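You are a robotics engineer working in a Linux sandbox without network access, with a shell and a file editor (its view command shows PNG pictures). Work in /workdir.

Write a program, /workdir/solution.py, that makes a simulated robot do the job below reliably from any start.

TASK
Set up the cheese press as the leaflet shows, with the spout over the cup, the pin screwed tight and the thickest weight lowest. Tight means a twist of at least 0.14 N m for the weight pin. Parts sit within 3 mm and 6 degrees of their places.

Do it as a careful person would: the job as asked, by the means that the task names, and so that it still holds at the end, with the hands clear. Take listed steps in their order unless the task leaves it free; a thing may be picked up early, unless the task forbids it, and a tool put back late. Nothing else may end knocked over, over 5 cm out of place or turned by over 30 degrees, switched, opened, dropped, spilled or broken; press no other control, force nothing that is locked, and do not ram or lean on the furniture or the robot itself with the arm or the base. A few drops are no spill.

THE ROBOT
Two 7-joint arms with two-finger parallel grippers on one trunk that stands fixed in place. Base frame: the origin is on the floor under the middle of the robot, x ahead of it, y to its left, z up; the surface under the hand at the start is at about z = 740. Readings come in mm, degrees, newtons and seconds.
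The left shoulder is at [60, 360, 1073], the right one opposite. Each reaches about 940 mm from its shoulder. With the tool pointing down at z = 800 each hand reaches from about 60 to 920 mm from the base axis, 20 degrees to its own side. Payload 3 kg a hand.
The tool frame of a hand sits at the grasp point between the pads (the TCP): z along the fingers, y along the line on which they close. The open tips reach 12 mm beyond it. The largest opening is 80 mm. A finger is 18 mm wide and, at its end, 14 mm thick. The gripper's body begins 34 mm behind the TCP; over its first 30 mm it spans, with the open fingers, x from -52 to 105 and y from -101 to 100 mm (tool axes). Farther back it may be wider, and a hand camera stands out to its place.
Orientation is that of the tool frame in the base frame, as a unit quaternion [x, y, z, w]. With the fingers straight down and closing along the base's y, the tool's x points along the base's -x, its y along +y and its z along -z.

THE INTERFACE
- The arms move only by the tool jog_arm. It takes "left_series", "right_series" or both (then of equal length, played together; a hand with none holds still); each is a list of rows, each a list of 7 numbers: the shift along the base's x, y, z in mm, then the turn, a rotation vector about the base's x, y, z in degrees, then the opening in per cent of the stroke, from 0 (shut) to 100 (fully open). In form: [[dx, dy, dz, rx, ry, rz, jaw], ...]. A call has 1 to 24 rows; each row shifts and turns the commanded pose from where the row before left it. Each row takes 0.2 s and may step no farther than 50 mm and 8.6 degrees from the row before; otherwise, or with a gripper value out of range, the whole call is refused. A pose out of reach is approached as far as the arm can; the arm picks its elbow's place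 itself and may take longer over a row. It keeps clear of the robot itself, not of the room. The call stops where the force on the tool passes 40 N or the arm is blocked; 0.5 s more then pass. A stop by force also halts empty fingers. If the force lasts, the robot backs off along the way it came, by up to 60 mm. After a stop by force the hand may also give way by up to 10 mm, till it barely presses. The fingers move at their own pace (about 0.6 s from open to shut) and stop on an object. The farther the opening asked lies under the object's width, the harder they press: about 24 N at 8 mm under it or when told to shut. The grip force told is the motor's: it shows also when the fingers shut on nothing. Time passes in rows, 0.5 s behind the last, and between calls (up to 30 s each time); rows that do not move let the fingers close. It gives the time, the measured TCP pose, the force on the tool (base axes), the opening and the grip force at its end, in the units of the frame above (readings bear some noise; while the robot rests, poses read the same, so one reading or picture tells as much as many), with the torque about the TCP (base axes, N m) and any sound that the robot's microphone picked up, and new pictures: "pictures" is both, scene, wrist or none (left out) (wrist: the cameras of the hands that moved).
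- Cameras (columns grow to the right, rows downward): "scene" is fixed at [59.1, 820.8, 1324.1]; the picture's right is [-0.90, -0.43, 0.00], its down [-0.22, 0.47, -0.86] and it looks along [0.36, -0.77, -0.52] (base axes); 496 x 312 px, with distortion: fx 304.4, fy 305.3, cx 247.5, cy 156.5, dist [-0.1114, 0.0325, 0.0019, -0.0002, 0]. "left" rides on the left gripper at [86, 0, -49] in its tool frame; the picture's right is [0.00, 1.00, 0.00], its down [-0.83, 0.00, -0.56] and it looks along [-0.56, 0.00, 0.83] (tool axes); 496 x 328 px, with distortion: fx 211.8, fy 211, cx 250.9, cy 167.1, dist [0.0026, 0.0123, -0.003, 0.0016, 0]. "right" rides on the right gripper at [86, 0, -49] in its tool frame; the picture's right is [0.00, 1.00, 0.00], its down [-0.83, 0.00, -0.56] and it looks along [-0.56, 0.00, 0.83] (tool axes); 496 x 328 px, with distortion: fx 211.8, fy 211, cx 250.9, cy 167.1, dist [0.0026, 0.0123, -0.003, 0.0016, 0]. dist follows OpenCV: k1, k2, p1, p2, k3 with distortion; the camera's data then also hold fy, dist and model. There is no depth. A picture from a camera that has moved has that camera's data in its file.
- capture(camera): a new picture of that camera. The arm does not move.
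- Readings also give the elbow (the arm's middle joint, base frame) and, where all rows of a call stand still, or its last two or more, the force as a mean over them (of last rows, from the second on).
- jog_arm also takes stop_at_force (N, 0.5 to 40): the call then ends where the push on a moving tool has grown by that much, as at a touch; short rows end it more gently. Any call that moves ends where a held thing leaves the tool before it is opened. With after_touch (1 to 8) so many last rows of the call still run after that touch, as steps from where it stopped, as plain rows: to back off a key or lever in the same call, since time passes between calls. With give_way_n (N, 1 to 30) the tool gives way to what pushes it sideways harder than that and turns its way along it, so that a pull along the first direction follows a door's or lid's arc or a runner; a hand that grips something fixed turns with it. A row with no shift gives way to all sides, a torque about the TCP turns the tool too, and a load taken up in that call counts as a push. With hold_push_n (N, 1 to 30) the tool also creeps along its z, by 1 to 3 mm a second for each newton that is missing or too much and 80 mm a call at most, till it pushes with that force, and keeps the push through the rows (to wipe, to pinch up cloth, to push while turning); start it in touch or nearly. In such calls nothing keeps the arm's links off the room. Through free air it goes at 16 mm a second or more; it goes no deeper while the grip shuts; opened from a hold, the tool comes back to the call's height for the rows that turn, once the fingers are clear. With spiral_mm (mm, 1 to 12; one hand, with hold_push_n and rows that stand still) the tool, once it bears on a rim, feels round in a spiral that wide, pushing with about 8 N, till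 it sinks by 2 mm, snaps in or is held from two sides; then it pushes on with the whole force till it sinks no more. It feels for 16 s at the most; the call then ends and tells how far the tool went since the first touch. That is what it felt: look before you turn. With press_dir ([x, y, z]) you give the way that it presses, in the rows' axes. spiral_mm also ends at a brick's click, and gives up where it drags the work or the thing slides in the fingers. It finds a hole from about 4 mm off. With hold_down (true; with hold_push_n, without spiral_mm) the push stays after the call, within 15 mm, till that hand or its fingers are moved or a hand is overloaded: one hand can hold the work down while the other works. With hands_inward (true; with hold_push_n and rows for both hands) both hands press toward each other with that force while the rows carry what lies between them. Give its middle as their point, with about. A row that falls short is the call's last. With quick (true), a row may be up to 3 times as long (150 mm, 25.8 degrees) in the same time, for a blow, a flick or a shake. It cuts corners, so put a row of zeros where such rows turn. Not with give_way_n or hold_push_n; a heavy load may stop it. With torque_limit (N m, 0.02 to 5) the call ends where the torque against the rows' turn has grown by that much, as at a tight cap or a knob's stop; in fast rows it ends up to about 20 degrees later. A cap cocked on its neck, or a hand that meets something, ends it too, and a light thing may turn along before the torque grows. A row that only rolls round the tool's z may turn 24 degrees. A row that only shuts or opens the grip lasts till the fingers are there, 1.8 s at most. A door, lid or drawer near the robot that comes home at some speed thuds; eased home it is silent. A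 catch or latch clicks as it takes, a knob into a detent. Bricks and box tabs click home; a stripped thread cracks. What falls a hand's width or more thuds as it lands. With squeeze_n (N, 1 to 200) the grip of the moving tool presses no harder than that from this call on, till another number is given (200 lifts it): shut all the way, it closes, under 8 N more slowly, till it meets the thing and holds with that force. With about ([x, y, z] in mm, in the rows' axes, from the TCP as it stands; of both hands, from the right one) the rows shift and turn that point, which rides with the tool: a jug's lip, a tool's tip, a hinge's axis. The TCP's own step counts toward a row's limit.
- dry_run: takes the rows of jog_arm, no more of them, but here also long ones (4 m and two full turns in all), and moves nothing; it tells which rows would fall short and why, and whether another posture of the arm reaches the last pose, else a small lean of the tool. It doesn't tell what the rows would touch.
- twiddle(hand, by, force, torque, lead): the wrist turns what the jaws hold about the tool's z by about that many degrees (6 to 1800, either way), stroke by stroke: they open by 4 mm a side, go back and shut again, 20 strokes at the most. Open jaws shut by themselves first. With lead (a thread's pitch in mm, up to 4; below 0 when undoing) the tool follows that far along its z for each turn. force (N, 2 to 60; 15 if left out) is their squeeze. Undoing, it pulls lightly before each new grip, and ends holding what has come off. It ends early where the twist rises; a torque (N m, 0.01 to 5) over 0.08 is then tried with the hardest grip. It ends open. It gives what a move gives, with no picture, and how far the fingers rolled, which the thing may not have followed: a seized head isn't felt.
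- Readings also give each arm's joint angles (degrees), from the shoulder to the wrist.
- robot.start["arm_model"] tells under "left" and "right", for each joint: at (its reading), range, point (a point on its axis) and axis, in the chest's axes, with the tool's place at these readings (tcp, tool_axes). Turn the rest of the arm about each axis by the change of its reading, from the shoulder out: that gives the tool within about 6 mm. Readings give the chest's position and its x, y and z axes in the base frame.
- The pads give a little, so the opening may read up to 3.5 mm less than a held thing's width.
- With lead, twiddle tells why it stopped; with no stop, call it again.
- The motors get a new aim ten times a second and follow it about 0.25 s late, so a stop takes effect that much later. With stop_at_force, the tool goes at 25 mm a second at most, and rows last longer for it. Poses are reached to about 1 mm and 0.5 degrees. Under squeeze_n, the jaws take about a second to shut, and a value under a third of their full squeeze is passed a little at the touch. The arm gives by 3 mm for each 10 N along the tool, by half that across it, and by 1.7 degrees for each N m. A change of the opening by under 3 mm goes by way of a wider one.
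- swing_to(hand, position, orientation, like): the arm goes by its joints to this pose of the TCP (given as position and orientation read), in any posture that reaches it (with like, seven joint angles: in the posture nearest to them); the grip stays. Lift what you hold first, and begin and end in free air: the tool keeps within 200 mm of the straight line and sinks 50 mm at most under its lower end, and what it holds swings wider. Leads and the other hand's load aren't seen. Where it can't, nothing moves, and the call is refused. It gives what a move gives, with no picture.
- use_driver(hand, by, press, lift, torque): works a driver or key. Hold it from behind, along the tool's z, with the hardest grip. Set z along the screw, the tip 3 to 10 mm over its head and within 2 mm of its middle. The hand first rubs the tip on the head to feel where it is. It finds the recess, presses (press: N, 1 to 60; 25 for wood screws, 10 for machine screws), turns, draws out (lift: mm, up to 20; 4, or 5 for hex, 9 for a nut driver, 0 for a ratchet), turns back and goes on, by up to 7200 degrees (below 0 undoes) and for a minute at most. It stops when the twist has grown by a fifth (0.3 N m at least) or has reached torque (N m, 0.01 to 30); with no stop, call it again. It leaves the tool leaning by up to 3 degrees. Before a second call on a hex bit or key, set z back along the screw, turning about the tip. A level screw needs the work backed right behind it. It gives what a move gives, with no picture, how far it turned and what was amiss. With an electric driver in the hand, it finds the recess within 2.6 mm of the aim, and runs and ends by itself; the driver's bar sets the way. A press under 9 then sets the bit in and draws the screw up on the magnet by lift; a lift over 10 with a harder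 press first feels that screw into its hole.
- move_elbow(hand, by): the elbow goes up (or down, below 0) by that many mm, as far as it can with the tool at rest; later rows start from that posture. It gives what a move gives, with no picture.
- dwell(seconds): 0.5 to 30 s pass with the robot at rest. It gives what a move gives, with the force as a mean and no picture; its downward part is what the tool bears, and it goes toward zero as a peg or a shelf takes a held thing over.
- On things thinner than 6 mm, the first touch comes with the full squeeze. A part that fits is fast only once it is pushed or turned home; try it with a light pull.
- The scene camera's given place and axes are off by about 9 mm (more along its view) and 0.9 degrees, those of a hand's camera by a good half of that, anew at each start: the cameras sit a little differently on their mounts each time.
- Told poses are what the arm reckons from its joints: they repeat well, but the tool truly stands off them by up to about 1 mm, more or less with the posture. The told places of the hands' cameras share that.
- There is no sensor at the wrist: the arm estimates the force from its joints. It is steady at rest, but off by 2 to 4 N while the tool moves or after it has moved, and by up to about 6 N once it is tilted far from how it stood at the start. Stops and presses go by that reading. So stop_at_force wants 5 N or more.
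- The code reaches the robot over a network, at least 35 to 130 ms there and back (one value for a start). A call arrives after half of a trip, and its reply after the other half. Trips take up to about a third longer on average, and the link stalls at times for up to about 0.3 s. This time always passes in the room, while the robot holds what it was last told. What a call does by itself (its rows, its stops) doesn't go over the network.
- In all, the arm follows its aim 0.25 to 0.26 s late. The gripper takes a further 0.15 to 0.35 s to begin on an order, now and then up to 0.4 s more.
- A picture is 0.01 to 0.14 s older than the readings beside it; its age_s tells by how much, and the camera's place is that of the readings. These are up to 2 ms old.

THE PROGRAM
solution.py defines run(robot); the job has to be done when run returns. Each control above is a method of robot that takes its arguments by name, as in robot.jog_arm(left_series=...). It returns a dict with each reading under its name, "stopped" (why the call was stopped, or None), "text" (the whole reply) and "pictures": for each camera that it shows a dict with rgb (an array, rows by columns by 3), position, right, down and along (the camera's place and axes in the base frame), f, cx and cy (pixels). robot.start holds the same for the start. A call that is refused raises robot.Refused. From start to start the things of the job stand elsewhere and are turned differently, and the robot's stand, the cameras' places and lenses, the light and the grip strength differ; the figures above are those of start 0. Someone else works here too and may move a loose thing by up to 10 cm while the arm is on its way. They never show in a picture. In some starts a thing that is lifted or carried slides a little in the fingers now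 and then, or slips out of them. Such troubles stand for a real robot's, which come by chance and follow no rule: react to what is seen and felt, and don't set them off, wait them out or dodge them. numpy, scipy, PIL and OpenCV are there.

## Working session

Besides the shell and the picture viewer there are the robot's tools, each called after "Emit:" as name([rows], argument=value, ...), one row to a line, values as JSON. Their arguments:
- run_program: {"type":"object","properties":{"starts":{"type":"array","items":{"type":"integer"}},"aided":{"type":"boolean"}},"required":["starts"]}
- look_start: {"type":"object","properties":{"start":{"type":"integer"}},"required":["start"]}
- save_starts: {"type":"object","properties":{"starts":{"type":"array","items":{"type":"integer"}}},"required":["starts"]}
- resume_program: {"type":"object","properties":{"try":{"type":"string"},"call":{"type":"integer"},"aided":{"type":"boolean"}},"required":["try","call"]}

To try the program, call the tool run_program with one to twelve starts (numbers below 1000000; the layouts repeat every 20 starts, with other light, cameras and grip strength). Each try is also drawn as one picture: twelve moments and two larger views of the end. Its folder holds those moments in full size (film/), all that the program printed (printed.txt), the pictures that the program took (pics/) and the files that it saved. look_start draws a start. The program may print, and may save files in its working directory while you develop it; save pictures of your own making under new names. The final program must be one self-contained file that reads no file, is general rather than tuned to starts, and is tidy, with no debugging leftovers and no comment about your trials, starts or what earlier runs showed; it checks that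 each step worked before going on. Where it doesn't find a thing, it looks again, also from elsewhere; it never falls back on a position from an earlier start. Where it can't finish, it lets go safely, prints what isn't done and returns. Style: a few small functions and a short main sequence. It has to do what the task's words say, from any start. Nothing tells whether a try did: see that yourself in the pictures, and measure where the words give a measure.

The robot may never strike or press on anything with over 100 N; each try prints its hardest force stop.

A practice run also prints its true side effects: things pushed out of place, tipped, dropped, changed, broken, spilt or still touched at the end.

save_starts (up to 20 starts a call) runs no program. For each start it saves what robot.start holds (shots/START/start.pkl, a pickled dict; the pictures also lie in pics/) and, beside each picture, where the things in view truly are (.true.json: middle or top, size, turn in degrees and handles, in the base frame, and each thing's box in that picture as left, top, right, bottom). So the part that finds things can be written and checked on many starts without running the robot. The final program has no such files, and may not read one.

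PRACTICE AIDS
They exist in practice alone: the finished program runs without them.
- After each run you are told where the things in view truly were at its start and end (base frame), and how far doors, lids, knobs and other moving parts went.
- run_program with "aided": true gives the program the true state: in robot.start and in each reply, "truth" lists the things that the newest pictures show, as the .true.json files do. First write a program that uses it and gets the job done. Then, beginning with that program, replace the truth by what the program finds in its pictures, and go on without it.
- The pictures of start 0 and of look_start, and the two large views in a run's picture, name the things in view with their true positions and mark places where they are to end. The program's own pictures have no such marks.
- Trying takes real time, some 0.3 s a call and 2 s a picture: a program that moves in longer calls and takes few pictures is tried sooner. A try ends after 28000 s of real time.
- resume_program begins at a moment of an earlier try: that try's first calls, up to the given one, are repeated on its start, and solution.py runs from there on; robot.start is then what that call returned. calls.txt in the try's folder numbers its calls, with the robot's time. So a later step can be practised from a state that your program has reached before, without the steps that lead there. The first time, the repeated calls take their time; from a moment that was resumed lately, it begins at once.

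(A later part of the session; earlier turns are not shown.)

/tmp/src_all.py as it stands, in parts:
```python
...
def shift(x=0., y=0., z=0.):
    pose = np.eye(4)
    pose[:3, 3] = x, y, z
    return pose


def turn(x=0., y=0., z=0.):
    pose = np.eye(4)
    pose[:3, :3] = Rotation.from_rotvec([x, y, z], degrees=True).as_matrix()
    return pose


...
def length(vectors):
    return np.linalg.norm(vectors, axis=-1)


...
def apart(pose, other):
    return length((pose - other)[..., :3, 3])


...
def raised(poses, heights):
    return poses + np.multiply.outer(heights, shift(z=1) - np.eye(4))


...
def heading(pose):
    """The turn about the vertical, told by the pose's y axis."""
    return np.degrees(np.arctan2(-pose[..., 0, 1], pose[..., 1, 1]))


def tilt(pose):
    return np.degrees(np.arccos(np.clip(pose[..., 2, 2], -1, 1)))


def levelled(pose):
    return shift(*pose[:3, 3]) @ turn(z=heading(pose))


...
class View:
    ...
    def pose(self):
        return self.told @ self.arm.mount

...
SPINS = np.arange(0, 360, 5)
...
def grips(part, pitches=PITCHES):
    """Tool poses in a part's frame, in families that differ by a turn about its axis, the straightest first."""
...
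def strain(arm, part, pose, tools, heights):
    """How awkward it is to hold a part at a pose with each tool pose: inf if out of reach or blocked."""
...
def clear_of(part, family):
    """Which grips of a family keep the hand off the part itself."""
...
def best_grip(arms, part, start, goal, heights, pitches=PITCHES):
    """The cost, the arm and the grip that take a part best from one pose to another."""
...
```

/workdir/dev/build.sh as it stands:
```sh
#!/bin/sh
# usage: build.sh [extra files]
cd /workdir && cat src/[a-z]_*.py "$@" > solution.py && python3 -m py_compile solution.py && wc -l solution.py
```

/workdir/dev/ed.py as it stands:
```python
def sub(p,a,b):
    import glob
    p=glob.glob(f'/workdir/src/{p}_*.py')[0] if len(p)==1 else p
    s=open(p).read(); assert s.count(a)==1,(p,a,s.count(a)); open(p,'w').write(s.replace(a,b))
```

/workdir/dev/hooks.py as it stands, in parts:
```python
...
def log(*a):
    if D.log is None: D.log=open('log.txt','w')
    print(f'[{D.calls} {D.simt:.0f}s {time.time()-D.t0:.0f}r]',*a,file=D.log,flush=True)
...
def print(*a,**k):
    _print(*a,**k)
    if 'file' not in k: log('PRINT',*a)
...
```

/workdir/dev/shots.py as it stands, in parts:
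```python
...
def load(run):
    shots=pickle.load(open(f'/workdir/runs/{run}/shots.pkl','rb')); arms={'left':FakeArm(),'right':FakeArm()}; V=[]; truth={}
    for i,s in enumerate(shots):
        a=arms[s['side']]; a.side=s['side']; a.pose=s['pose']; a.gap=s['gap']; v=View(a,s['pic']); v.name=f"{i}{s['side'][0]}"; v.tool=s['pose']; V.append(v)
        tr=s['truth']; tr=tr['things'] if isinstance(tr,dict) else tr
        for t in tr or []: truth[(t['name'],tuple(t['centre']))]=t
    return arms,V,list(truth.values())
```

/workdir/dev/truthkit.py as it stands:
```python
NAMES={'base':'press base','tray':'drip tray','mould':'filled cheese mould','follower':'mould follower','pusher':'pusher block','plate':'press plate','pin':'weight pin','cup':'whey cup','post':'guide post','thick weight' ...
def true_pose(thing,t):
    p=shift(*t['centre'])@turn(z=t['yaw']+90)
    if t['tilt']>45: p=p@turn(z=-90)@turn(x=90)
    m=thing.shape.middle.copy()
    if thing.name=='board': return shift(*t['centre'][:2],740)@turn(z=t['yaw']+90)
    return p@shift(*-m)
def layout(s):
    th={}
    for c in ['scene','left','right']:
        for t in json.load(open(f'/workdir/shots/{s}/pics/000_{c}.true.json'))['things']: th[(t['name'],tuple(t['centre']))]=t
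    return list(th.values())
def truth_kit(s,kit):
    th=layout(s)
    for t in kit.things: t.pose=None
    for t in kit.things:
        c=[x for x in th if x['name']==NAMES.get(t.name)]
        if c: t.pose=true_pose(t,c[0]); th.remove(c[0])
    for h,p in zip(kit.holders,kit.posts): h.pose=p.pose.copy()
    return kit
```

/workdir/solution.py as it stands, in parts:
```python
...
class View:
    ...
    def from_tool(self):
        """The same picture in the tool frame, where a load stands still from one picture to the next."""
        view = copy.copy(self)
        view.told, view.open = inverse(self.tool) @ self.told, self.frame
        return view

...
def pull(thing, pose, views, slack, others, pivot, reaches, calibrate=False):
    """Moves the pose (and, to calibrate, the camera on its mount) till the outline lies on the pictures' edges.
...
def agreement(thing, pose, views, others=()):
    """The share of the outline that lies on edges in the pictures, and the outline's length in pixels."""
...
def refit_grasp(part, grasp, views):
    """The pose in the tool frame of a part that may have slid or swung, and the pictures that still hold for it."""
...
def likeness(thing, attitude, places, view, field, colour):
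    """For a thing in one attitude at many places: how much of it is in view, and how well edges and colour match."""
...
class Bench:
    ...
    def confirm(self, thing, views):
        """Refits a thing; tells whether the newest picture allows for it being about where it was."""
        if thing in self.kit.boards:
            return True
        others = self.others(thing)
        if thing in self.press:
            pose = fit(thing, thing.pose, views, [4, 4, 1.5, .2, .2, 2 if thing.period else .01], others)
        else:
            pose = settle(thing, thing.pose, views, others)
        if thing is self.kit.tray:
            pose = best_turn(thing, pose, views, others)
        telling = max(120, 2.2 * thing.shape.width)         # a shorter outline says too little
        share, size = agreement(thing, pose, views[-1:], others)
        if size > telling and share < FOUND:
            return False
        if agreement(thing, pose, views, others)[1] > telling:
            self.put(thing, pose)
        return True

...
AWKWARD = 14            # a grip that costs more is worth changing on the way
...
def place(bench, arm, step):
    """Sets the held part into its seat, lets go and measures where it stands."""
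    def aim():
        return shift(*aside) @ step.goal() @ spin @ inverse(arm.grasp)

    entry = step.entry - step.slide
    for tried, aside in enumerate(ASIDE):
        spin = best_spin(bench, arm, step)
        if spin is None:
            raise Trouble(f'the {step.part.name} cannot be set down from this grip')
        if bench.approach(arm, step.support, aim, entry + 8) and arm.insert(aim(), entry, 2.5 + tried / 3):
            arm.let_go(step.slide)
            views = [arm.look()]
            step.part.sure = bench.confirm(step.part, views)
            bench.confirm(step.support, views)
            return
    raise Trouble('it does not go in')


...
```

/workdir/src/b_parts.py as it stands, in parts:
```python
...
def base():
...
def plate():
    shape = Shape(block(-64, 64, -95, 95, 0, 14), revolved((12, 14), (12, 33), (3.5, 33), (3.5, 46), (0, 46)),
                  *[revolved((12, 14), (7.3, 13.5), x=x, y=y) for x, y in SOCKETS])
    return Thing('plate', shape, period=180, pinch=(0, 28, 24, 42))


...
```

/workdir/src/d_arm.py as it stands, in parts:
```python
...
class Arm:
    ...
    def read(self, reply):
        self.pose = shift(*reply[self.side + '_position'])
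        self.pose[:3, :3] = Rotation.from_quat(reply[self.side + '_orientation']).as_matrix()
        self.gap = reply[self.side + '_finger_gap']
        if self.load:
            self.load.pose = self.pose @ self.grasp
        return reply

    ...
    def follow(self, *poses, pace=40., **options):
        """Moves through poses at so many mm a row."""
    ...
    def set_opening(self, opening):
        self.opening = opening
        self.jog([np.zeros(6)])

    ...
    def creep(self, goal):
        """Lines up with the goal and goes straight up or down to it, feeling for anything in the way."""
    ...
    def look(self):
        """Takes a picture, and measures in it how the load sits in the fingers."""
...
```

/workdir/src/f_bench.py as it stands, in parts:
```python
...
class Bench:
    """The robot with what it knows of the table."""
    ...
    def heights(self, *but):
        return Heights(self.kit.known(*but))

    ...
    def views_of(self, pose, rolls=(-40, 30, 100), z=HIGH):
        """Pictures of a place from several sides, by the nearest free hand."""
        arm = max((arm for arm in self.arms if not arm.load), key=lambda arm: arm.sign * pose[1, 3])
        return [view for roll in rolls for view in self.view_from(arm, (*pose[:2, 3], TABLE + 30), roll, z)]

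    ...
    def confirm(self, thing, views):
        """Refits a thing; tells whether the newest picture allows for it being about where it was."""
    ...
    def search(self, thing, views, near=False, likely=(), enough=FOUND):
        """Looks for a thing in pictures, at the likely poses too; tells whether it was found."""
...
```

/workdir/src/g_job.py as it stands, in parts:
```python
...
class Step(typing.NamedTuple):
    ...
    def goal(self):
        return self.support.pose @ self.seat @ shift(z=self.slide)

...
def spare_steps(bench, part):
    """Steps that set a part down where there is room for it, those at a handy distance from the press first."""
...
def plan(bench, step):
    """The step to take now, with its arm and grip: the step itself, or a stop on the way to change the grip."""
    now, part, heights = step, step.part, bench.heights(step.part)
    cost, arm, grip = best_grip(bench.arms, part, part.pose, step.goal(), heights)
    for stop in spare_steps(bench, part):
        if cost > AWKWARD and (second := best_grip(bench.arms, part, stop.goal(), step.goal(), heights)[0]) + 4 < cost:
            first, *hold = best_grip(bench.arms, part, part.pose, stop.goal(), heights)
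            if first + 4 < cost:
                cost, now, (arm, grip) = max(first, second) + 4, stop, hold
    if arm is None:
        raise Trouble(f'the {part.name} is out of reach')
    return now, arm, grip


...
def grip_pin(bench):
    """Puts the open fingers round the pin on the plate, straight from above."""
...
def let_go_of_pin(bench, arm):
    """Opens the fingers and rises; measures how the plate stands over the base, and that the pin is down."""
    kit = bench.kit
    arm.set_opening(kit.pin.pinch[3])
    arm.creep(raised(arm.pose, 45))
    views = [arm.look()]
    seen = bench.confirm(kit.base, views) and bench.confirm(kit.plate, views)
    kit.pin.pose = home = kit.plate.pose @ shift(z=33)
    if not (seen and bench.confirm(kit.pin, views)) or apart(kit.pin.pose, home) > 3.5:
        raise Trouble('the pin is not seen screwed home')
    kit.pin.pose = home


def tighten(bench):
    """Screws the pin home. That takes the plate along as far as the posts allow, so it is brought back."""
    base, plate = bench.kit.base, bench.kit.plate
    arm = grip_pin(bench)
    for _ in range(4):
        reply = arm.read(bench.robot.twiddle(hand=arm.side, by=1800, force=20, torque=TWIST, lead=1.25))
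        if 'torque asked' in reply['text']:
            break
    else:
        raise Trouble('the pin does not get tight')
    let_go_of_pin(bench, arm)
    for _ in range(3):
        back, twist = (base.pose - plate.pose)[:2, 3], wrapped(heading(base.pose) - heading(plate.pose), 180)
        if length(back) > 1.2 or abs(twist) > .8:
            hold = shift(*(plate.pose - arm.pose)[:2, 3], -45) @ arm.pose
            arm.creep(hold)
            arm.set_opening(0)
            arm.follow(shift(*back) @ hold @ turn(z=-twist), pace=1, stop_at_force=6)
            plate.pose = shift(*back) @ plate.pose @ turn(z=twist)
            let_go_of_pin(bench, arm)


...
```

```bash
cd /workdir && sed -n 1,40p dev/t_plan.py; ls runs/019_start63 | head -40
```

```text
exec(open('/workdir/dev/lib.py').read()); exec(open('/workdir/dev/truthkit.py').read())
KIT=Kit(); J=float(sys.argv[1]); Kit=lambda:KIT
def persist(B,step):
    while True:
        now,arm,g=plan(B,step); c=best_grip([arm],step.part,step.part.pose,now.goal(),B.heights(step.part))[0]
        out.append(('' if now.support in B.press else 'SPARE:')+f"{step.part.name[:5]} {c:.1f}{arm.side[0]}/{tilt(g@DOWN):.0f}")
        step.part.pose=now.support.pose@now.seat
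        if now is step: break
for s in map(int,sys.argv[2:]):
    rng=np.random.default_rng(s)
    B=Bench(types.SimpleNamespace(start=pickle.load(open(f'/workdir/shots/{s%20}/start.pkl','rb')))); kit=KIT
    truth_kit(s%20,kit); P0=kit.base.pose
    for t in kit.things: t.sure=t.pose is not None
    if kit.leaflet.pose is None: kit.leaflet.pose=shift(moved(P0,kit.base.shape.middle[None])[0,0]+200,P0[1,3],740)@turn(z=5)
    steps=leaflet_steps(kit); t0=time.time(); out=[]
    for n,step in enumerate(steps,1):
        part=step.part
        if part.pose is None: out.append(part.name+' unseen'); part.pose=step.goal(); B.press.append(part); continue
        try:
            for later in steps[n:]: make_room(B,step,later.part)
            if J and part.name!='post':
                H=B.heights(part)
                for _ in range(50):
                    a=rng.uniform(0,7); P=shift(J*np.cos(a),J*np.sin(a))@part.pose
                    if Heights(kit.known(part,*kit.boards)).at(moved(P,part.shape.sparse),3).max()<=740: P[2,3]=max(P[2,3],H.at(moved(P,part.shape.sparse)).max()); part.pose=P; break
            persist(B,step)
        except Trouble as e: out.append(f'NONE {part.name} {part.pose[:2,3].round()}'); part.pose=step.goal()
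        B.press.append(part)
        if part is kit.pin: part.pose=P0@shift(z=192)
    print(s,' '.join(out),round(time.time()-t0),flush=True)
calls.txt
film
film.png
log.txt
pics
printed.txt
shots.pkl
solution.py
state_118.pkl
state_141.pkl
state_164.pkl
state_219.pkl
state_253.pkl
state_281.pkl
state_307.pkl
state_365.pkl
state_41.pkl
state_412.pkl
state_436.pkl
state_462.pkl
state_71.pkl
state_95.pkl
```

```bash
cd /workdir && cat > dev/t28.py <<'EOF'
exec(open('/workdir/dev/lib.py').read())
def load_state(f):
    st=pickle.load(open(f,'rb')); B=Bench(types.SimpleNamespace(start=st['start']))
    for t,(p,s) in zip(B.kit.things,st['things']): t.pose,t.sure=p,s
    B.press=[B.kit.things[i] for i in st['press']]; return B
if __name__=='__main__':
  B=load_state('/workdir/runs/019_start63/state_219.pkl'); t=B.kit.tray; H=B.heights(t); goal=B.kit.base.pose@shift(z=50)
  for name,pose in(('seen',t.pose),('goal',goal),('level',levelled(t.pose))):
   for pitch,fam in list(grips(t,(0,10,-10,20,-20))):
    for arm in B.arms:
        c=strain(arm,t,pose,pose@fam,H); c[~clear_of(t,fam)]=np.inf; print(name,pitch,arm.side,np.isfinite(c).sum(),'%.1f'%c.min(),SPINS[np.isfinite(c)][:12])
EOF
export OMP_NUM_THREADS=1; python3 dev/t28.py | grep -v " 0 inf"
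```

```text
goal 0 right 1 3.3 [280]
goal 10 left 3 5.2 [260 265 270]
goal 10 right 4 2.1 [275 280 285 290]
goal 20 right 1 4.9 [290]
level 0 right 1 12.8 [275]
level 10 left 2 4.4 [255 260]
level 10 right 3 2.1 [275 280 285]
level 20 right 1 5.0 [290]
```

```bash
cd /workdir && awk '/STEP plate/{f=1} f' runs/019_start66/log.txt | sed -e 's/^\[\([0-9]*\) [0-9]*s [0-9]*r\]/\1/' | grep -E "STEP|confirm (plate|base)|inserted|twiddle|STOP|placed" | cut -c1-150 | tail -52
```

```text
313 STEP plate (robot calls took 948r)
318   #75 confirm base True [470.4 -94.1 739.6] h88.5 t0.3 d [ 0.3 -0.2  0.4] 0.85 935 err=[-0.4 -0.3 -0.3] tilt 0 yaw -0.5
320   #76 confirm plate True [597.1 144.1 757.3] h5.9 t0.0 d [0.1 0.4 0.3] 0.95 1737 err=[-0.9  0.1  0.3] tilt 0 yaw -0.1
324   #77 confirm plate True [597.  144.2 757.3] h5.9 t0.1 d [-0.1  0.1 -0. ] 0.87 2398 err=[-1.   0.2  0.3] tilt 0 yaw -0.1
341   #81 confirm base True [470.2 -94.3 739.8] h88.5 t0.3 d [-0.2 -0.2  0.2] 0.87 938 err=[-0.6 -0.5 -0.1] tilt 0 yaw -0.5
343   #82 confirm plate True [598.  143.2 757. ] h5.7 t0.0 d [ 0.2  0.4 -0.8] 0.95 1722 err=[-1.   0.2  0. ] tilt 0 yaw -0.3
347   #83 confirm plate True [598.1 143.4 757.2] h5.7 t0.0 d [0.1 0.2 0.2] 0.86 2426 err=[-0.9  0.4  0.2] tilt 0 yaw -0.3
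354   #84 confirm base True [469.9 -94.3 740. ] h88.5 t0.3 d [-0.3  0.   0.1] 0.93 929 err=[-0.9 -0.5  0. ] tilt 0 yaw -0.5
357   #85 confirm base True [470.2 -94.  739.9] h88.5 t0.3 d [ 0.3  0.2 -0. ] 0.91 910 err=[-0.6 -0.2  0. ] tilt 0 yaw -0.5
360   #86 confirm base True [470.3 -94.2 740. ] h88.5 t0.3 d [ 0.  -0.2  0.1] 0.88 1004 err=[-0.5 -0.4  0.1] tilt 0 yaw -0.5
364    jog_arm {'stop_at_force': 6} STOP stopped in row 13 (left hand): the force on the tool changed by as much as was asked; the commanded pose now 
364   inserted True off [ 0.1 -0.1  0.2] F [-1.2, -0.3, -1.9]
368   #87 confirm plate True [471.  -94.3 899. ] h-91.6 t0.1 d [ 0.1 -0.3 -0.2] 0.92 1641 err=[-0.  -0.3 -0. ] tilt 0 yaw 0.4
368   #87 confirm base True [470.6 -94.5 739.9] h88.6 t0.3 d [ 0.3 -0.3 -0.1] 0.84 754 err=[-0.2 -0.7  0.1] tilt 0 yaw -0.4
368  placed plate [-0.3  0.2  0.1] h179.8 t0.3 True
368 STEP pin (robot calls took 1095r)
407   #96 confirm plate True [470.4 -94.  899.1] h-91.7 t0.1 d [-0.6  0.3  0.1] 0.92 993 err=[-0.6  0.1  0.1] tilt 0 yaw 0.3
410   #97 confirm plate True [470.3 -94.  898.8] h-91.7 t0.1 d [-0.1 -0.  -0.3] 0.91 1069 err=[-0.7  0.  -0.2] tilt 0 yaw 0.3
413   inserted True off [ 0.1 -0.1  1.8] F [-0.5, 0.5, 2.7]
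417   #98 confirm plate True [470.5 -94.  899.1] h-91.8 t0.1 d [0.2 0.  0.3] 0.92 924 err=[-0.5  0.1  0.1] tilt 0 yaw 0.2
417  placed pin [-0.3  0.5  0.8] h120.2 t0.1 True
420   #99 confirm plate True [470.3 -93.9 899. ] h-91.8 t0.1 d [-0.2  0.1 -0.2] 0.91 936 err=[-0.7  0.2 -0. ] tilt 0 yaw 0.2
423   #100 confirm plate True [470.4 -93.8 898.9] h-91.8 t0.2 d [ 0.2  0.1 -0.1] 0.93 989 err=[-0.5  0.3 -0.1] tilt 0 yaw 0.2
426    twiddle {'hand': 'right', 'by': 1800, 'force': 20, 'torque': 0.3, 'lead': 1.25} STOP None [469.8, -93.5, 978.1] F [-1.0, -0.9, -0.2] T [0.18, -
427    twiddle {'hand': 'right', 'by': 1800, 'force': 20, 'torque': 0.3, 'lead': 1.25} STOP None [470.1, -94.7, 976.5] F [-1.7, -0.6, -0.4] T [0.03, -
428    twiddle {'hand': 'right', 'by': 1800, 'force': 20, 'torque': 0.3, 'lead': 1.25} STOP the twist at the wrist rose to the torque asked for [470.5
431   #101 confirm base True [469.6 -95.1 739.8] h88.6 t0.3 d [-1.  -0.6 -0.2] 0.82 677 err=[-1.2 -1.3 -0.1] tilt 0 yaw -0.4
431   #101 confirm plate True [469.7 -94.4 898.8] h-92.5 t0.1 d [0.2 0.  0.1] 0.88 1439 err=[-0.3 -0.4 -0.2] tilt 0 yaw -0.5
438   #102 confirm base True [469.4 -95.1 739.6] h88.6 t0.3 d [-0.1  0.  -0.1] 0.84 649 err=[-1.3 -1.3 -0.3] tilt 0 yaw -0.4
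438   #102 confirm plate True [468.6 -95.  898.7] h-91.3 t0.1 d [-0.8  0.2  0.1] 0.87 1470 err=[-0.4 -0.  -0.3] tilt 0 yaw -0.3
438 STEP thick weight (robot calls took 1523r)
451   #105 confirm plate True [468.6 -95.1 899.3] h-91.3 t0.1 d [ 0.1 -0.1  0.6] 0.91 776 err=[-0.3 -0.1  0.3] tilt 0 yaw -0.3
454   #106 confirm plate True [468.9 -95.  899.4] h-91.3 t0.1 d [0.2 0.2 0.1] 0.89 916 err=[-0.1  0.1  0.4] tilt 0 yaw -0.3
458   inserted True off [ 0.1 -0.6 -1.4] F [1.0, 0.6, -2.5]
462   #107 confirm plate True [468.6 -95.  899. ] h-91.3 t0.1 d [-0.3 -0.1 -0.5] 0.93 1028 err=[-0.3  0.  -0. ] tilt 0 yaw -0.3
462  placed thick weight [ 0.8 -0.1 -0.4] h150.1 t0.2 True
462 STEP medium weight (robot calls took 1580r)
496   #115 confirm plate True [468.6 -95.1 899.1] h-91.3 t0.1 d [ 0.  -0.1  0.1] 0.91 762 err=[-0.3 -0.1  0.1] tilt 0 yaw -0.3
499   #116 confirm plate True [468.7 -95.1 899.1] h-91.3 t0.2 d [0. 0. 0.] 0.90 805 err=[-0.3 -0.1  0.1] tilt 0 yaw -0.3
503    jog_arm {'stop_at_force': 6} STOP stopped in row 15 (right hand): the force on the tool changed by as much as was asked; the commanded pose now
503   inserted True off [0.2 0.2 0.1] F [-0.5, 0.8, -1.2]
507   #117 confirm plate True [468.7 -95.4 899.1] h-91.3 t0.2 d [-0.  -0.3  0. ] 0.92 921 err=[-0.3 -0.3  0.1] tilt 0 yaw -0.3
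507  placed medium weight [ 0.   0.1 -0.3] h130.0 t0.2 True
507 STEP thin weight (robot calls took 1664r)
521   #120 confirm plate True [468.4 -95.2 898.8] h-91.3 t0.2 d [-0.2  0.2 -0.3] 0.94 797 err=[-0.5 -0.1 -0.2] tilt 0 yaw -0.3
524   #121 confirm plate True [468.7 -95.2 898.7] h-91.3 t0.2 d [ 0.2  0.  -0. ] 0.91 830 err=[-0.3 -0.1 -0.3] tilt 0 yaw -0.3
528    jog_arm {'stop_at_force': 6} STOP stopped in row 9 (right hand): the force on the tool changed by as much as was asked; the commanded pose now 
528   inserted True off [-0.2 -0.1  0.8] F [-0.8, 1.2, -0.3]
532   #122 confirm plate True [468.6 -95.2 898.9] h-91.3 t0.2 d [-0.1 -0.   0.1] 0.93 868 err=[-1.4 -0.1 -0.1] tilt 0 yaw -0.3
532  placed thin weight [ 0.2 -0.4  0.1] h179.9 t0.2 True
539   #125 confirm base True [469.7 -94.8 739.5] h88.6 t0.2 d [ 0.3  0.3 -0.2] 0.86 549 err=[-1.  -1.  -0.5] tilt 0 yaw -0.4
539   #125 confirm plate True [469.  -95.2 899.1] h-91.3 t0.1 d [ 0.3 -0.2  0.4] 0.94 907 err=[-0.9 -0.2  0.1] tilt 0 yaw -0.3
```

```bash
cd /workdir && cat > dev/t29.py <<'EOF'
import re,glob,sys,pickle,numpy as np
np.set_printoptions(precision=1,suppress=True,linewidth=200)
def vec(s): return np.array(s.split(),float)
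R=[]
for r in sorted(glob.glob('/workdir/runs/01[579]*')):
    L=open(r+'/log.txt').read().split('\n'); tw=[i for i,l in enumerate(L) if 'twiddle' in l]
    if not tw: continue
    def parse(l):
        m=re.search(r'True \[([^\]]*)\].*err=\[([^\]]*)\]',l); return (vec(m[1]),vec(m[2])) if m else None
    pre=parse([l for l in L[:tw[0]] if 'confirm plate' in l][-1]); 
    post=[l for l in L[tw[-1]:] if 'confirm base' in l]; pp=[l for l in L[tw[-1]:] if 'confirm plate' in l]
    if not post or not parse(post[0]): continue
    b,eb=parse(post[0]); p,ep=parse(pp[0])
    allb=[parse(l) for l in L if 'confirm base True' in l and parse(l)]
    tb=(b-eb)[:2]
    # where the plate would truly end if moved to the target, judged by this arm's plate error
    e_base=(b[:2]-ep[:2])-tb; e_pre=(pre[0][:2]-ep[:2])-tb; e_avg=(e_base+e_pre)/2
    R.append([np.hypot(*e) for e in(e_base,e_pre,e_avg,(p-ep)[:2]-tb)]); print(r[-11:],np.array(R[-1]))
R=np.array(R); print('rms',np.sqrt((R**2).mean(0)).round(2).tolist(),'max',R.max(0))
EOF
python3 dev/t29.py
```

```text
015_start12 [0.8 0.7 0.1 0.2]
015_start20 [3.  2.  2.2 2.2]
015_start22 [2.9 2.9 2.9 1.5]
015_start23 [0.8 2.1 1.4 1.6]
015_start24 [1.6 0.4 0.6 2.9]
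015_start25 [0.4 0.4 0.2 0.2]
015_start29 [1.2 1.5 1.2 0.3]
015_start31 [0.7 1.  0.6 0.4]
015_start35 [1.  3.5 2.1 1.6]
017_start21 [0.2 0.6 0.4 0.1]
017_start26 [2.5 0.4 1.2 1.2]
017_start30 [0.5 1.2 0.9 1.7]
017_start32 [0.6 0.9 0.4 2.6]
017_start33 [1.  1.3 1.2 3.6]
017_start34 [0.6 2.  1.3 0.6]
017_start36 [0.6 0.7 0.2 0.8]
017_start37 [1.9 2.3 0.4 0.2]
017_start38 [2.5 1.6 1.6 0.3]
017_start47 [0.9 1.4 0.8 1.2]
019_start61 [0.9 1.3 0.7 0.9]
019_start63 [0.7 0.8 0.6 0.3]
019_start66 [1.3 0.4 0.6 0.8]
019_start68 [0.5 1.6 1.  0.5]
019_start70 [0.3 1.6 0.8 0.6]
019_start73 [1.7 0.8 1.2 0.2]
019_start76 [0.7 0.9 0.7 0.4]
019_start79 [0.8 1.7 1.2 0.6]
rms [1.38, 1.54, 1.17, 1.38] max [3.  3.5 2.9 3.6]
```

```bash
cd /workdir && cat > dev/t29.py <<'EOF'
import re,glob,sys,pickle,numpy as np
np.set_printoptions(precision=1,suppress=True,linewidth=200)
def vec(s): return np.array(s.split(),float)
R=[]
def parse(l):
    m=re.search(r'True \[([^\]]*)\].*err=\[([^\]]*)\]',l); return (vec(m[1]),vec(m[2])) if m else None
for r in sorted(glob.glob('/workdir/runs/01[579]*')):
    L=open(r+'/log.txt').read().split('\n'); tw=[i for i,l in enumerate(L) if 'twiddle' in l]
    if not tw: continue
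    post=[parse(l) for l in L[tw[-1]:] if 'confirm base' in l]; pp=[parse(l) for l in L[tw[-1]:] if 'confirm plate' in l]
    if len(post)<2 or not all([post[0],post[-1],pp[0],pp[-1]]): continue
    R.append(np.r_[(pp[0][1]-post[0][1])[:2],(pp[-1][1]-post[-1][1])[:2]]); print(r[-11:],R[-1])
R=np.array(R); print('rms',np.sqrt((R**2).mean(0)).round(2).tolist(),'max',abs(R).max(0))
EOF
python3 dev/t29.py
```

```text
015_start12 [-0.1  0.8 -0.8  0. ]
015_start20 [-2.8  1.  -1.   1.1]
015_start22 [-2.5 -1.5  1.4 -0.9]
015_start23 [-0.7 -0.4 -1.1 -0.3]
015_start24 [ 1.1  1.2 -2.4  0.6]
015_start25 [ 0.4 -0.1 -0.6  0.1]
015_start29 [-1.2  0.  -0.1 -0.6]
015_start31 [-0.7 -0.1  0.2  0.4]
015_start35 [-1.   0.   2.3 -1.9]
017_start21 [ 0.1 -0.2  0.2  0. ]
017_start26 [-0.3 -2.5  0.3  0.3]
017_start30 [-0.5  0.2  0.7  0.5]
017_start32 [ 0.5  0.4  0.5 -0.8]
017_start33 [ 0.1 -1.   0.3 -0.7]
017_start34 [ 0.4  0.5  0.  -0.1]
017_start36 [-0.5  0.4 -0.2  0.2]
017_start37 [-1.4  1.3  0.1  0.9]
017_start38 [-2.5  0.2 -0.2  0.1]
017_start47 [-0.7 -0.5  0.4  0.3]
019_start61 [ 0.8 -0.5  0.7  1. ]
019_start63 [ 0.7 -0.2  0.3 -1. ]
019_start66 [0.9 0.9 0.1 0.8]
019_start68 [ 0.  -0.5 -0.5 -0.5]
019_start70 [-0.2  0.2  1.6  0.5]
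019_start73 [-0.3 -1.7  0.2 -0.8]
019_start76 [-0.6  0.4 -0.1  0.7]
019_start79 [-0.8 -0.1  0.1  0. ]
rms [1.08, 0.86, 0.88, 0.7] max [2.8 2.5 2.4 1.9]
```

```bash
cd /workdir && cat > /tmp/e1.py <<'EOF'
exec(open('/workdir/dev/ed.py').read())
sub('g','''    """Opens the fingers and rises; measures how the plate stands over the base, and that the pin is down."""
    kit = bench.kit
    arm.set_opening(kit.pin.pinch[3])
    arm.creep(raised(arm.pose, 45))
    views = [arm.look()]
    seen = bench.confirm(kit.base, views) and bench.confirm(kit.plate, views)
''','''    """Opens the fingers and rises; measures how the plate stands over the base, and that the pin is down."""
    kit = bench.kit
    arm.set_opening(kit.pin.pinch[3])
    arm.creep(raised(arm.pose, 45))
    views = bench.views_of(kit.base.pose)
    seen = views and bench.confirm(kit.base, views) and bench.confirm(kit.plate, views)
''')
sub('g','''        if length(back) > 1.2 or abs(twist) > .8:
            hold = shift(*(plate.pose - arm.pose)[:2, 3], -45) @ arm.pose
            arm.creep(hold)
            arm.set_opening(0)
            arm.follow(shift(*back) @ hold @ turn(z=-twist), pace=1, stop_at_force=6)
''','''        if length(back) > 1.1 or abs(twist) > .8:
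            arm = grip_pin(bench)
            arm.set_opening(0)
            arm.follow(shift(*back) @ arm.pose @ turn(z=-twist), pace=1, stop_at_force=6)
''')
sub('g','''    cost, arm, grip = best_grip(bench.arms, part, part.pose, step.goal(), heights)
    for stop in spare_steps(bench, part):
''','''    start = part.pose
    if apart(start, step.goal()) < 8 and tilt(start) < 6:       # from the rim of its seat, it is taken as it was brought
        start = shift(*step.goal()[:3, 3]) @ turn(z=heading(start))
    cost, arm, grip = best_grip(bench.arms, part, start, step.goal(), heights)
    for stop in spare_steps(bench, part):
''')
sub('g',"            first, *hold = best_grip(bench.arms, part, part.pose, stop.goal(), heights)\n","            first, *hold = best_grip(bench.arms, part, start, stop.goal(), heights)\n")
EOF
python3 /tmp/e1.py; grep -h "inserted" -B0 runs/019_*/log.txt | grep -c False; for r in runs/01[79]*; do awk '/STEP/{n=$5} /inserted/{ if(n=="tray"||n=="mould"||n=="cup") printf "%s %s %s | ", n,$5,$0 ; }' $r/log.txt | sed -e 's/\[[0-9]* [0-9]*s [0-9]*r\] *inserted [A-Za-z]* off//g' -e 's/F \[[^]]*\]//g' -e 's/True//g'; echo; done
```

```text
2
cup   [ 0.3 -0.3  1. ]  | tray   [ 0.1  0.5 -0. ]  | tray   [ 0.6 -0.7  1.8]  | mould   [ 0.3 -0.4  1.4]  | 
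cup   [0.  0.3 1.4]  | tray   [-0.3 -0.4  1.9]  | mould   [-0.  -0.3  1.6]  | 
cup False  [-0.1 -0.4 14. ]  | cup False  [ 0.7 -0.2 14.2]  | cup False  [-0.2  0.4 13.9]  | cup False  [ 0.   0.3 13.6]  | cup False  [-0.1 -0.2 13.3]  | cup False  [-0.5 -0.6 13.5]  | cup False  [-0.2 -1.3 14.1]  | cup False  [-0.9  0.2 13.5]  | cup False  [-0. -0. 14.]  | cup False  [-0.3 -0.5 13.7]  | cup False  [ 0.8 -0.2 13.7]  | cup False  [-0.7 -0.9 13.7]  | cup False  [-0.6 -0.1 13.8]  | cup False  [ 0.3 -1.  13.6]  | cup   [0.3 0.  2.4]  | cup False  [-0.6 -0.  14. ]  | cup False  [ 0.2 -0.6 13.5]  | cup False  [-0.4 -0.3 14.2]  | cup False  [-0.6  0.  13.9]  | cup False  [ 0.2  0.1 13.4]  | cup False  [-0.1  0.2 13.8]  | cup False  [ 0.4 -0.7 14.6]  | cup False  [-0.2 -0.  14.3]  | cup False  [-0.2 -1.  13.5]  | cup False  [-0.1 -0.  13.8]  | cup False  [ 1.  -0.3 13.4]  | cup False  [-0.4  0.3 14.1]  | cup False  [ 0.   0.4 14. ]  | cup False  [ 0.2 -1.3 13.8]  | cup   [ 0.3 -0.   1.7]  | cup False  [ 0.2 -0.4 13.9]  | cup False  [-0.2  0.1 13.3]  | cup False  [-0.3  0.2 13.5]  | cup False  [ 0.1 -0.3 14.2]  | cup False  [-0.4 -0.1 13.3]  | cup False  [-0.2  0.4 13.8]  | cup False  [-0.1 -0.9 13.9]  | cup False  [-0.  -0.2 13.4]  | cup False  [ 0.5 -0.2 14.3]  | cup False  [-0.2  0.2 14.2]  | cup False  [-0.   0.3 13.8]  | cup False  [-0.2 -0.6 14. ]  | cup False  [-0.7  0.6 13.6]  | cup False  [ 0.1 -1.6 14.2]  | cup   [1.1 0.4 2.1]  | 
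cup   [0.2 1.2 1.2]  | tray   [0.8 0.5 1.5]  | tray   [ 0.3 -0.2  1.9]  | mould   [-0.4 -0.2  2.4]  | 
cup   [-0.2 -0.3  0.6]  | tray   [0.2 0.  1.9]  | tray   [-0.6 -0.3  1.6]  | mould   [ 0.5 -0.2  1.7]  | 
cup   [0.1 0.4 1.1]  | tray   [0.7 0.1 2. ]  | mould   [ 0.7 -0.1  1.2]  | 
cup   [-0.2 -0.1  1.1]  | tray   [0.7 0.5 1.3]  | mould   [-0.2  0.1  1.7]  | 
cup   [-0.4 -0.4  1. ]  | tray   [-0.   0.4  1.8]  | mould   [-0.7 -0.3  1.1]  | 
cup   [ 0.4 -0.1  0.7]  | tray   [ 0.  -0.   0.9]  | mould   [0.9 0.3 2. ]  | 
cup   [0.2 0.2 1.1]  | tray   [ 0.2 -0.9  1.6]  | mould   [ 0.  -0.2  0.9]  | 
cup   [-0.2  0.6  1.3]  | tray   [ 0.3 -0.4  1.7]  | mould   [ 0.3 -0.1  1.3]  | 
cup   [0.3 0.2 0.5]  | tray   [0.  0.1 1.8]  | mould   [-0.  -0.3  0.4]  | 
cup   [-0.1 -0.4  0.9]  | tray   [ 0.3 -0.1  2. ]  | tray   [ 0.2 -0.   1.8]  | mould   [ 0.2 -0.3  1.1]  | 
cup   [-0.2 -0.6  0.6]  | tray   [1.1 0.  2.4]  | mould   [-0.3  0.5  1.2]  | 
cup   [0.7 0.1 0.8]  | tray   [-0.4  0.3  2.1]  | mould   [ 0.1 -0.8  1.7]  | 
cup   [ 0.2 -0.3  0.7]  | tray   [0.5 0.  1.7]  | tray False  [-0.4  0.1 13.9]  | tray   [ 0.6 -0.2  2.3]  | mould   [0.8 0.1 1.3]  | 
cup   [0.6 1.  1.3]  | tray   [ 0.6 -0.3  1.3]  | tray   [-0.2 -0.8  2.4]  | mould   [-0.1  0.1  1.7]  | 
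cup   [-0.2 -0.3  0.5]  | tray   [0.3 0.3 2.2]  | mould   [ 0.5 -0.1  1. ]  | 
cup   [-0.  -0.   0.8]  | tray   [0.4 0.1 1.4]  | mould   [-0.8 -0.3  1.2]  | 
cup   [ 0.2 -0.2  0.5]  | tray   [ 0.1 -0.3  1.3]  | mould   [0.1 0.2 0.8]  | 
```

```bash
cd /workdir && cat > /tmp/e1.py <<'EOF'
exec(open('/workdir/dev/ed.py').read())
sub('g',"2.5 + tried / 3","3 + tried / 4")
sub('f',"        if thing in self.kit.boards:\n            return True\n","        if thing in self.kit.boards or not views:\n            return True\n")
EOF
python3 /tmp/e1.py; sh dev/build.sh; awk 'length>120{print FILENAME": "FNR": "length": "$0}' src/*.py; python3 -m pyflakes solution.py 2>&1 | head
```

```text
1369 solution.py
src/c_vision.py: 16: 122:         maps = cv2.initUndistortRectifyMap(self.lens, np.array(picture['dist']), None, self.lens, self.size, cv2.CV_32FC1)
src/c_vision.py: 68: 121:         hue, saturation, _ = cv2.split(cv2.cvtColor(cv2.blur(self.image, (3, 3)) / grey.astype('f4'), cv2.COLOR_RGB2HSV))
src/c_vision.py: 78: 130:         real, imaginary, weight = (cv2.GaussianBlur(part, (0, 0), blur) for part in (squares.real, squares.imag, np.abs(squares)))
src/c_vision.py: 140: 129:         weights = np.concatenate([sizes * there / np.sqrt(sizes.sum()) for *_, sizes, there in found]) * (10 if calibrate else 3)
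src/c_vision.py: 174: 125:     spin = max(range(-12, 13), key=lambda spin: agreement(thing, pose @ turn(z=spin), views, others)[0] + .025 * (spin == 0))
src/c_vision.py: 283: 125:                 sums[:, number, hopeful] += likeness(thing, attitude, places[hopeful] + attitude[:3, 3], view, field, colour)
src/d_arm.py: 168: 121:             self.grasp, self.grasp_views = refit_grasp(self.load, self.grasp, self.grasp_views[-2:] + [view.from_tool()])
src/e_plan.py: 21: 123:             top = cv2.dilate(top, cv2.getStructuringElement(cv2.MORPH_CROSS if width % 3 != 2 else cv2.MORPH_RECT, (3, 3)))
src/f_bench.py: 181: 121:             pose = pull(base, start, views, [10, 10, 1, .05, .05, 5], (), start, (12, 12, 8, 6, 4, 3, 2, 1.5, 1.5), True)
src/g_job.py: 60: 121:     if apart(start, step.goal()) < 8 and tilt(start) < 6:       # from the rim of its seat, it is taken as it was brought
src/g_job.py: 225: 121:                 if cost(stop.goal(), stop.goal(), then) < AWKWARD - 4 and np.isfinite(cost(part.pose, stop.goal(), now)):
src/g_job.py: 262: 124:         print(f'Stopped: {trouble}. Not done:', ', '.join(step.part.name for step in steps if step.part not in bench.press))
python3.13: No module named pyflakes
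```

```bash
cd /workdir && cat > /tmp/e1.py <<'EOF'
exec(open('/workdir/dev/ed.py').read())
sub('c',"""        maps = cv2.initUndistortRectifyMap(self.lens, np.array(picture['dist']), None, self.lens, self.size, cv2.CV_32FC1)
""","""        distortion = np.array(picture['dist'])
        maps = cv2.initUndistortRectifyMap(self.lens, distortion, None, self.lens, self.size, cv2.CV_32FC1)
""")
sub('c',"""        hue, saturation, _ = cv2.split(cv2.cvtColor(cv2.blur(self.image, (3, 3)) / grey.astype('f4'), cv2.COLOR_RGB2HSV))
""","""        balanced = cv2.blur(self.image, (3, 3)) / grey.astype('f4')
        hue, saturation, _ = cv2.split(cv2.cvtColor(balanced, cv2.COLOR_RGB2HSV))
""")
sub('c',"""        real, imaginary, weight = (cv2.GaussianBlur(part, (0, 0), blur) for part in (squares.real, squares.imag, np.abs(squares)))
""","""        real, imaginary, weight = (cv2.GaussianBlur(part, (0, 0), blur)
                                   for part in (squares.real, squares.imag, np.abs(squares)))
""")
sub('c',"""        weights = np.concatenate([sizes * there / np.sqrt(sizes.sum()) for *_, sizes, there in found]) * (10 if calibrate else 3)
""","""        weights = np.concatenate([sizes * there / np.sqrt(sizes.sum()) for *_, sizes, there in found])
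        weights *= 10 if calibrate else 3
""")
sub('c',"""    spin = max(range(-12, 13), key=lambda spin: agreement(thing, pose @ turn(z=spin), views, others)[0] + .025 * (spin == 0))
    return pose @ turn(z=spin)
""","""    def merit(spin):
        return agreement(thing, pose @ turn(z=spin), views, others)[0] + .025 * (spin == 0)

    return pose @ turn(z=max(range(-12, 13), key=merit))
""")
sub('c',"""                sums[:, number, hopeful] += likeness(thing, attitude, places[hopeful] + attitude[:3, 3], view, field, colour)
""","""                origins = places[hopeful] + attitude[:3, 3]
                sums[:, number, hopeful] += likeness(thing, attitude, origins, view, field, colour)
""")
sub('d',"""            self.grasp, self.grasp_views = refit_grasp(self.load, self.grasp, self.grasp_views[-2:] + [view.from_tool()])
""","""            views = self.grasp_views[-2:] + [view.from_tool()]
            self.grasp, self.grasp_views = refit_grasp(self.load, self.grasp, views)
""")
sub('e',"""            top = cv2.dilate(top, cv2.getStructuringElement(cv2.MORPH_CROSS if width % 3 != 2 else cv2.MORPH_RECT, (3, 3)))
""","""            brush = cv2.MORPH_CROSS if width % 3 != 2 else cv2.MORPH_RECT
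            top = cv2.dilate(top, cv2.getStructuringElement(brush, (3, 3)))
""")
sub('f',"""            pose = pull(base, start, views, [10, 10, 1, .05, .05, 5], (), start, (12, 12, 8, 6, 4, 3, 2, 1.5, 1.5), True)
""","""            pose = pull(base, start, views, [10, 10, 1, .05, .05, 5], (), start,
                        (12, 12, 8, 6, 4, 3, 2, 1.5, 1.5), calibrate=True)
""")
sub('g',"       # from the rim of its seat, it is taken as it was brought","       # caught on its seat's rim: taken as it was brought")
sub('g',"""                if cost(stop.goal(), stop.goal(), then) < AWKWARD - 4 and np.isfinite(cost(part.pose, stop.goal(), now)):
""","""                spot = stop.goal()
                if cost(spot, spot, then) < AWKWARD - 4 and np.isfinite(cost(part.pose, spot, now)):
""")
sub('g',"""        print(f'Stopped: {trouble}. Not done:', ', '.join(step.part.name for step in steps if step.part not in bench.press))
""","""        left = [step.part.name for step in steps if step.part not in bench.press]
        print(f'Stopped: {trouble}. Not done:', ', '.join(left) or 'the last look')
""")
EOF
python3 /tmp/e1.py; sh dev/build.sh; awk 'length>120{print FILENAME": "FNR": "length": "$0}' src/*.py; python3 - <<'EOF'
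import ast,re
s=open('/workdir/solution.py').read(); t=ast.parse(s)
names=[n.name for n in ast.walk(t) if isinstance(n,(ast.FunctionDef,ast.ClassDef))]+[x.id for n in t.body if isinstance(n,ast.Assign) for x in n.targets if isinstance(x,ast.Name)]
print('unused:',[n for n in names if len(re.findall(r'\b'+n+r'\b',s))<2])
print('longest:',sorted([(n.end_lineno-n.lineno+1,n.name) for n in ast.walk(t) if isinstance(n,ast.FunctionDef)])[-8:])
EOF
```

```text
1381 solution.py
unused: []
longest: [(18, 'confirm'), (18, 'run'), (19, 'tighten'), (20, '__init__'), (24, '__init__'), (24, 'guesses'), (24, 'search'), (40, 'pull')]
```

```bash
cd /workdir && sh dev/build.sh dev/hooks.py
```

```text
1460 solution.py
```

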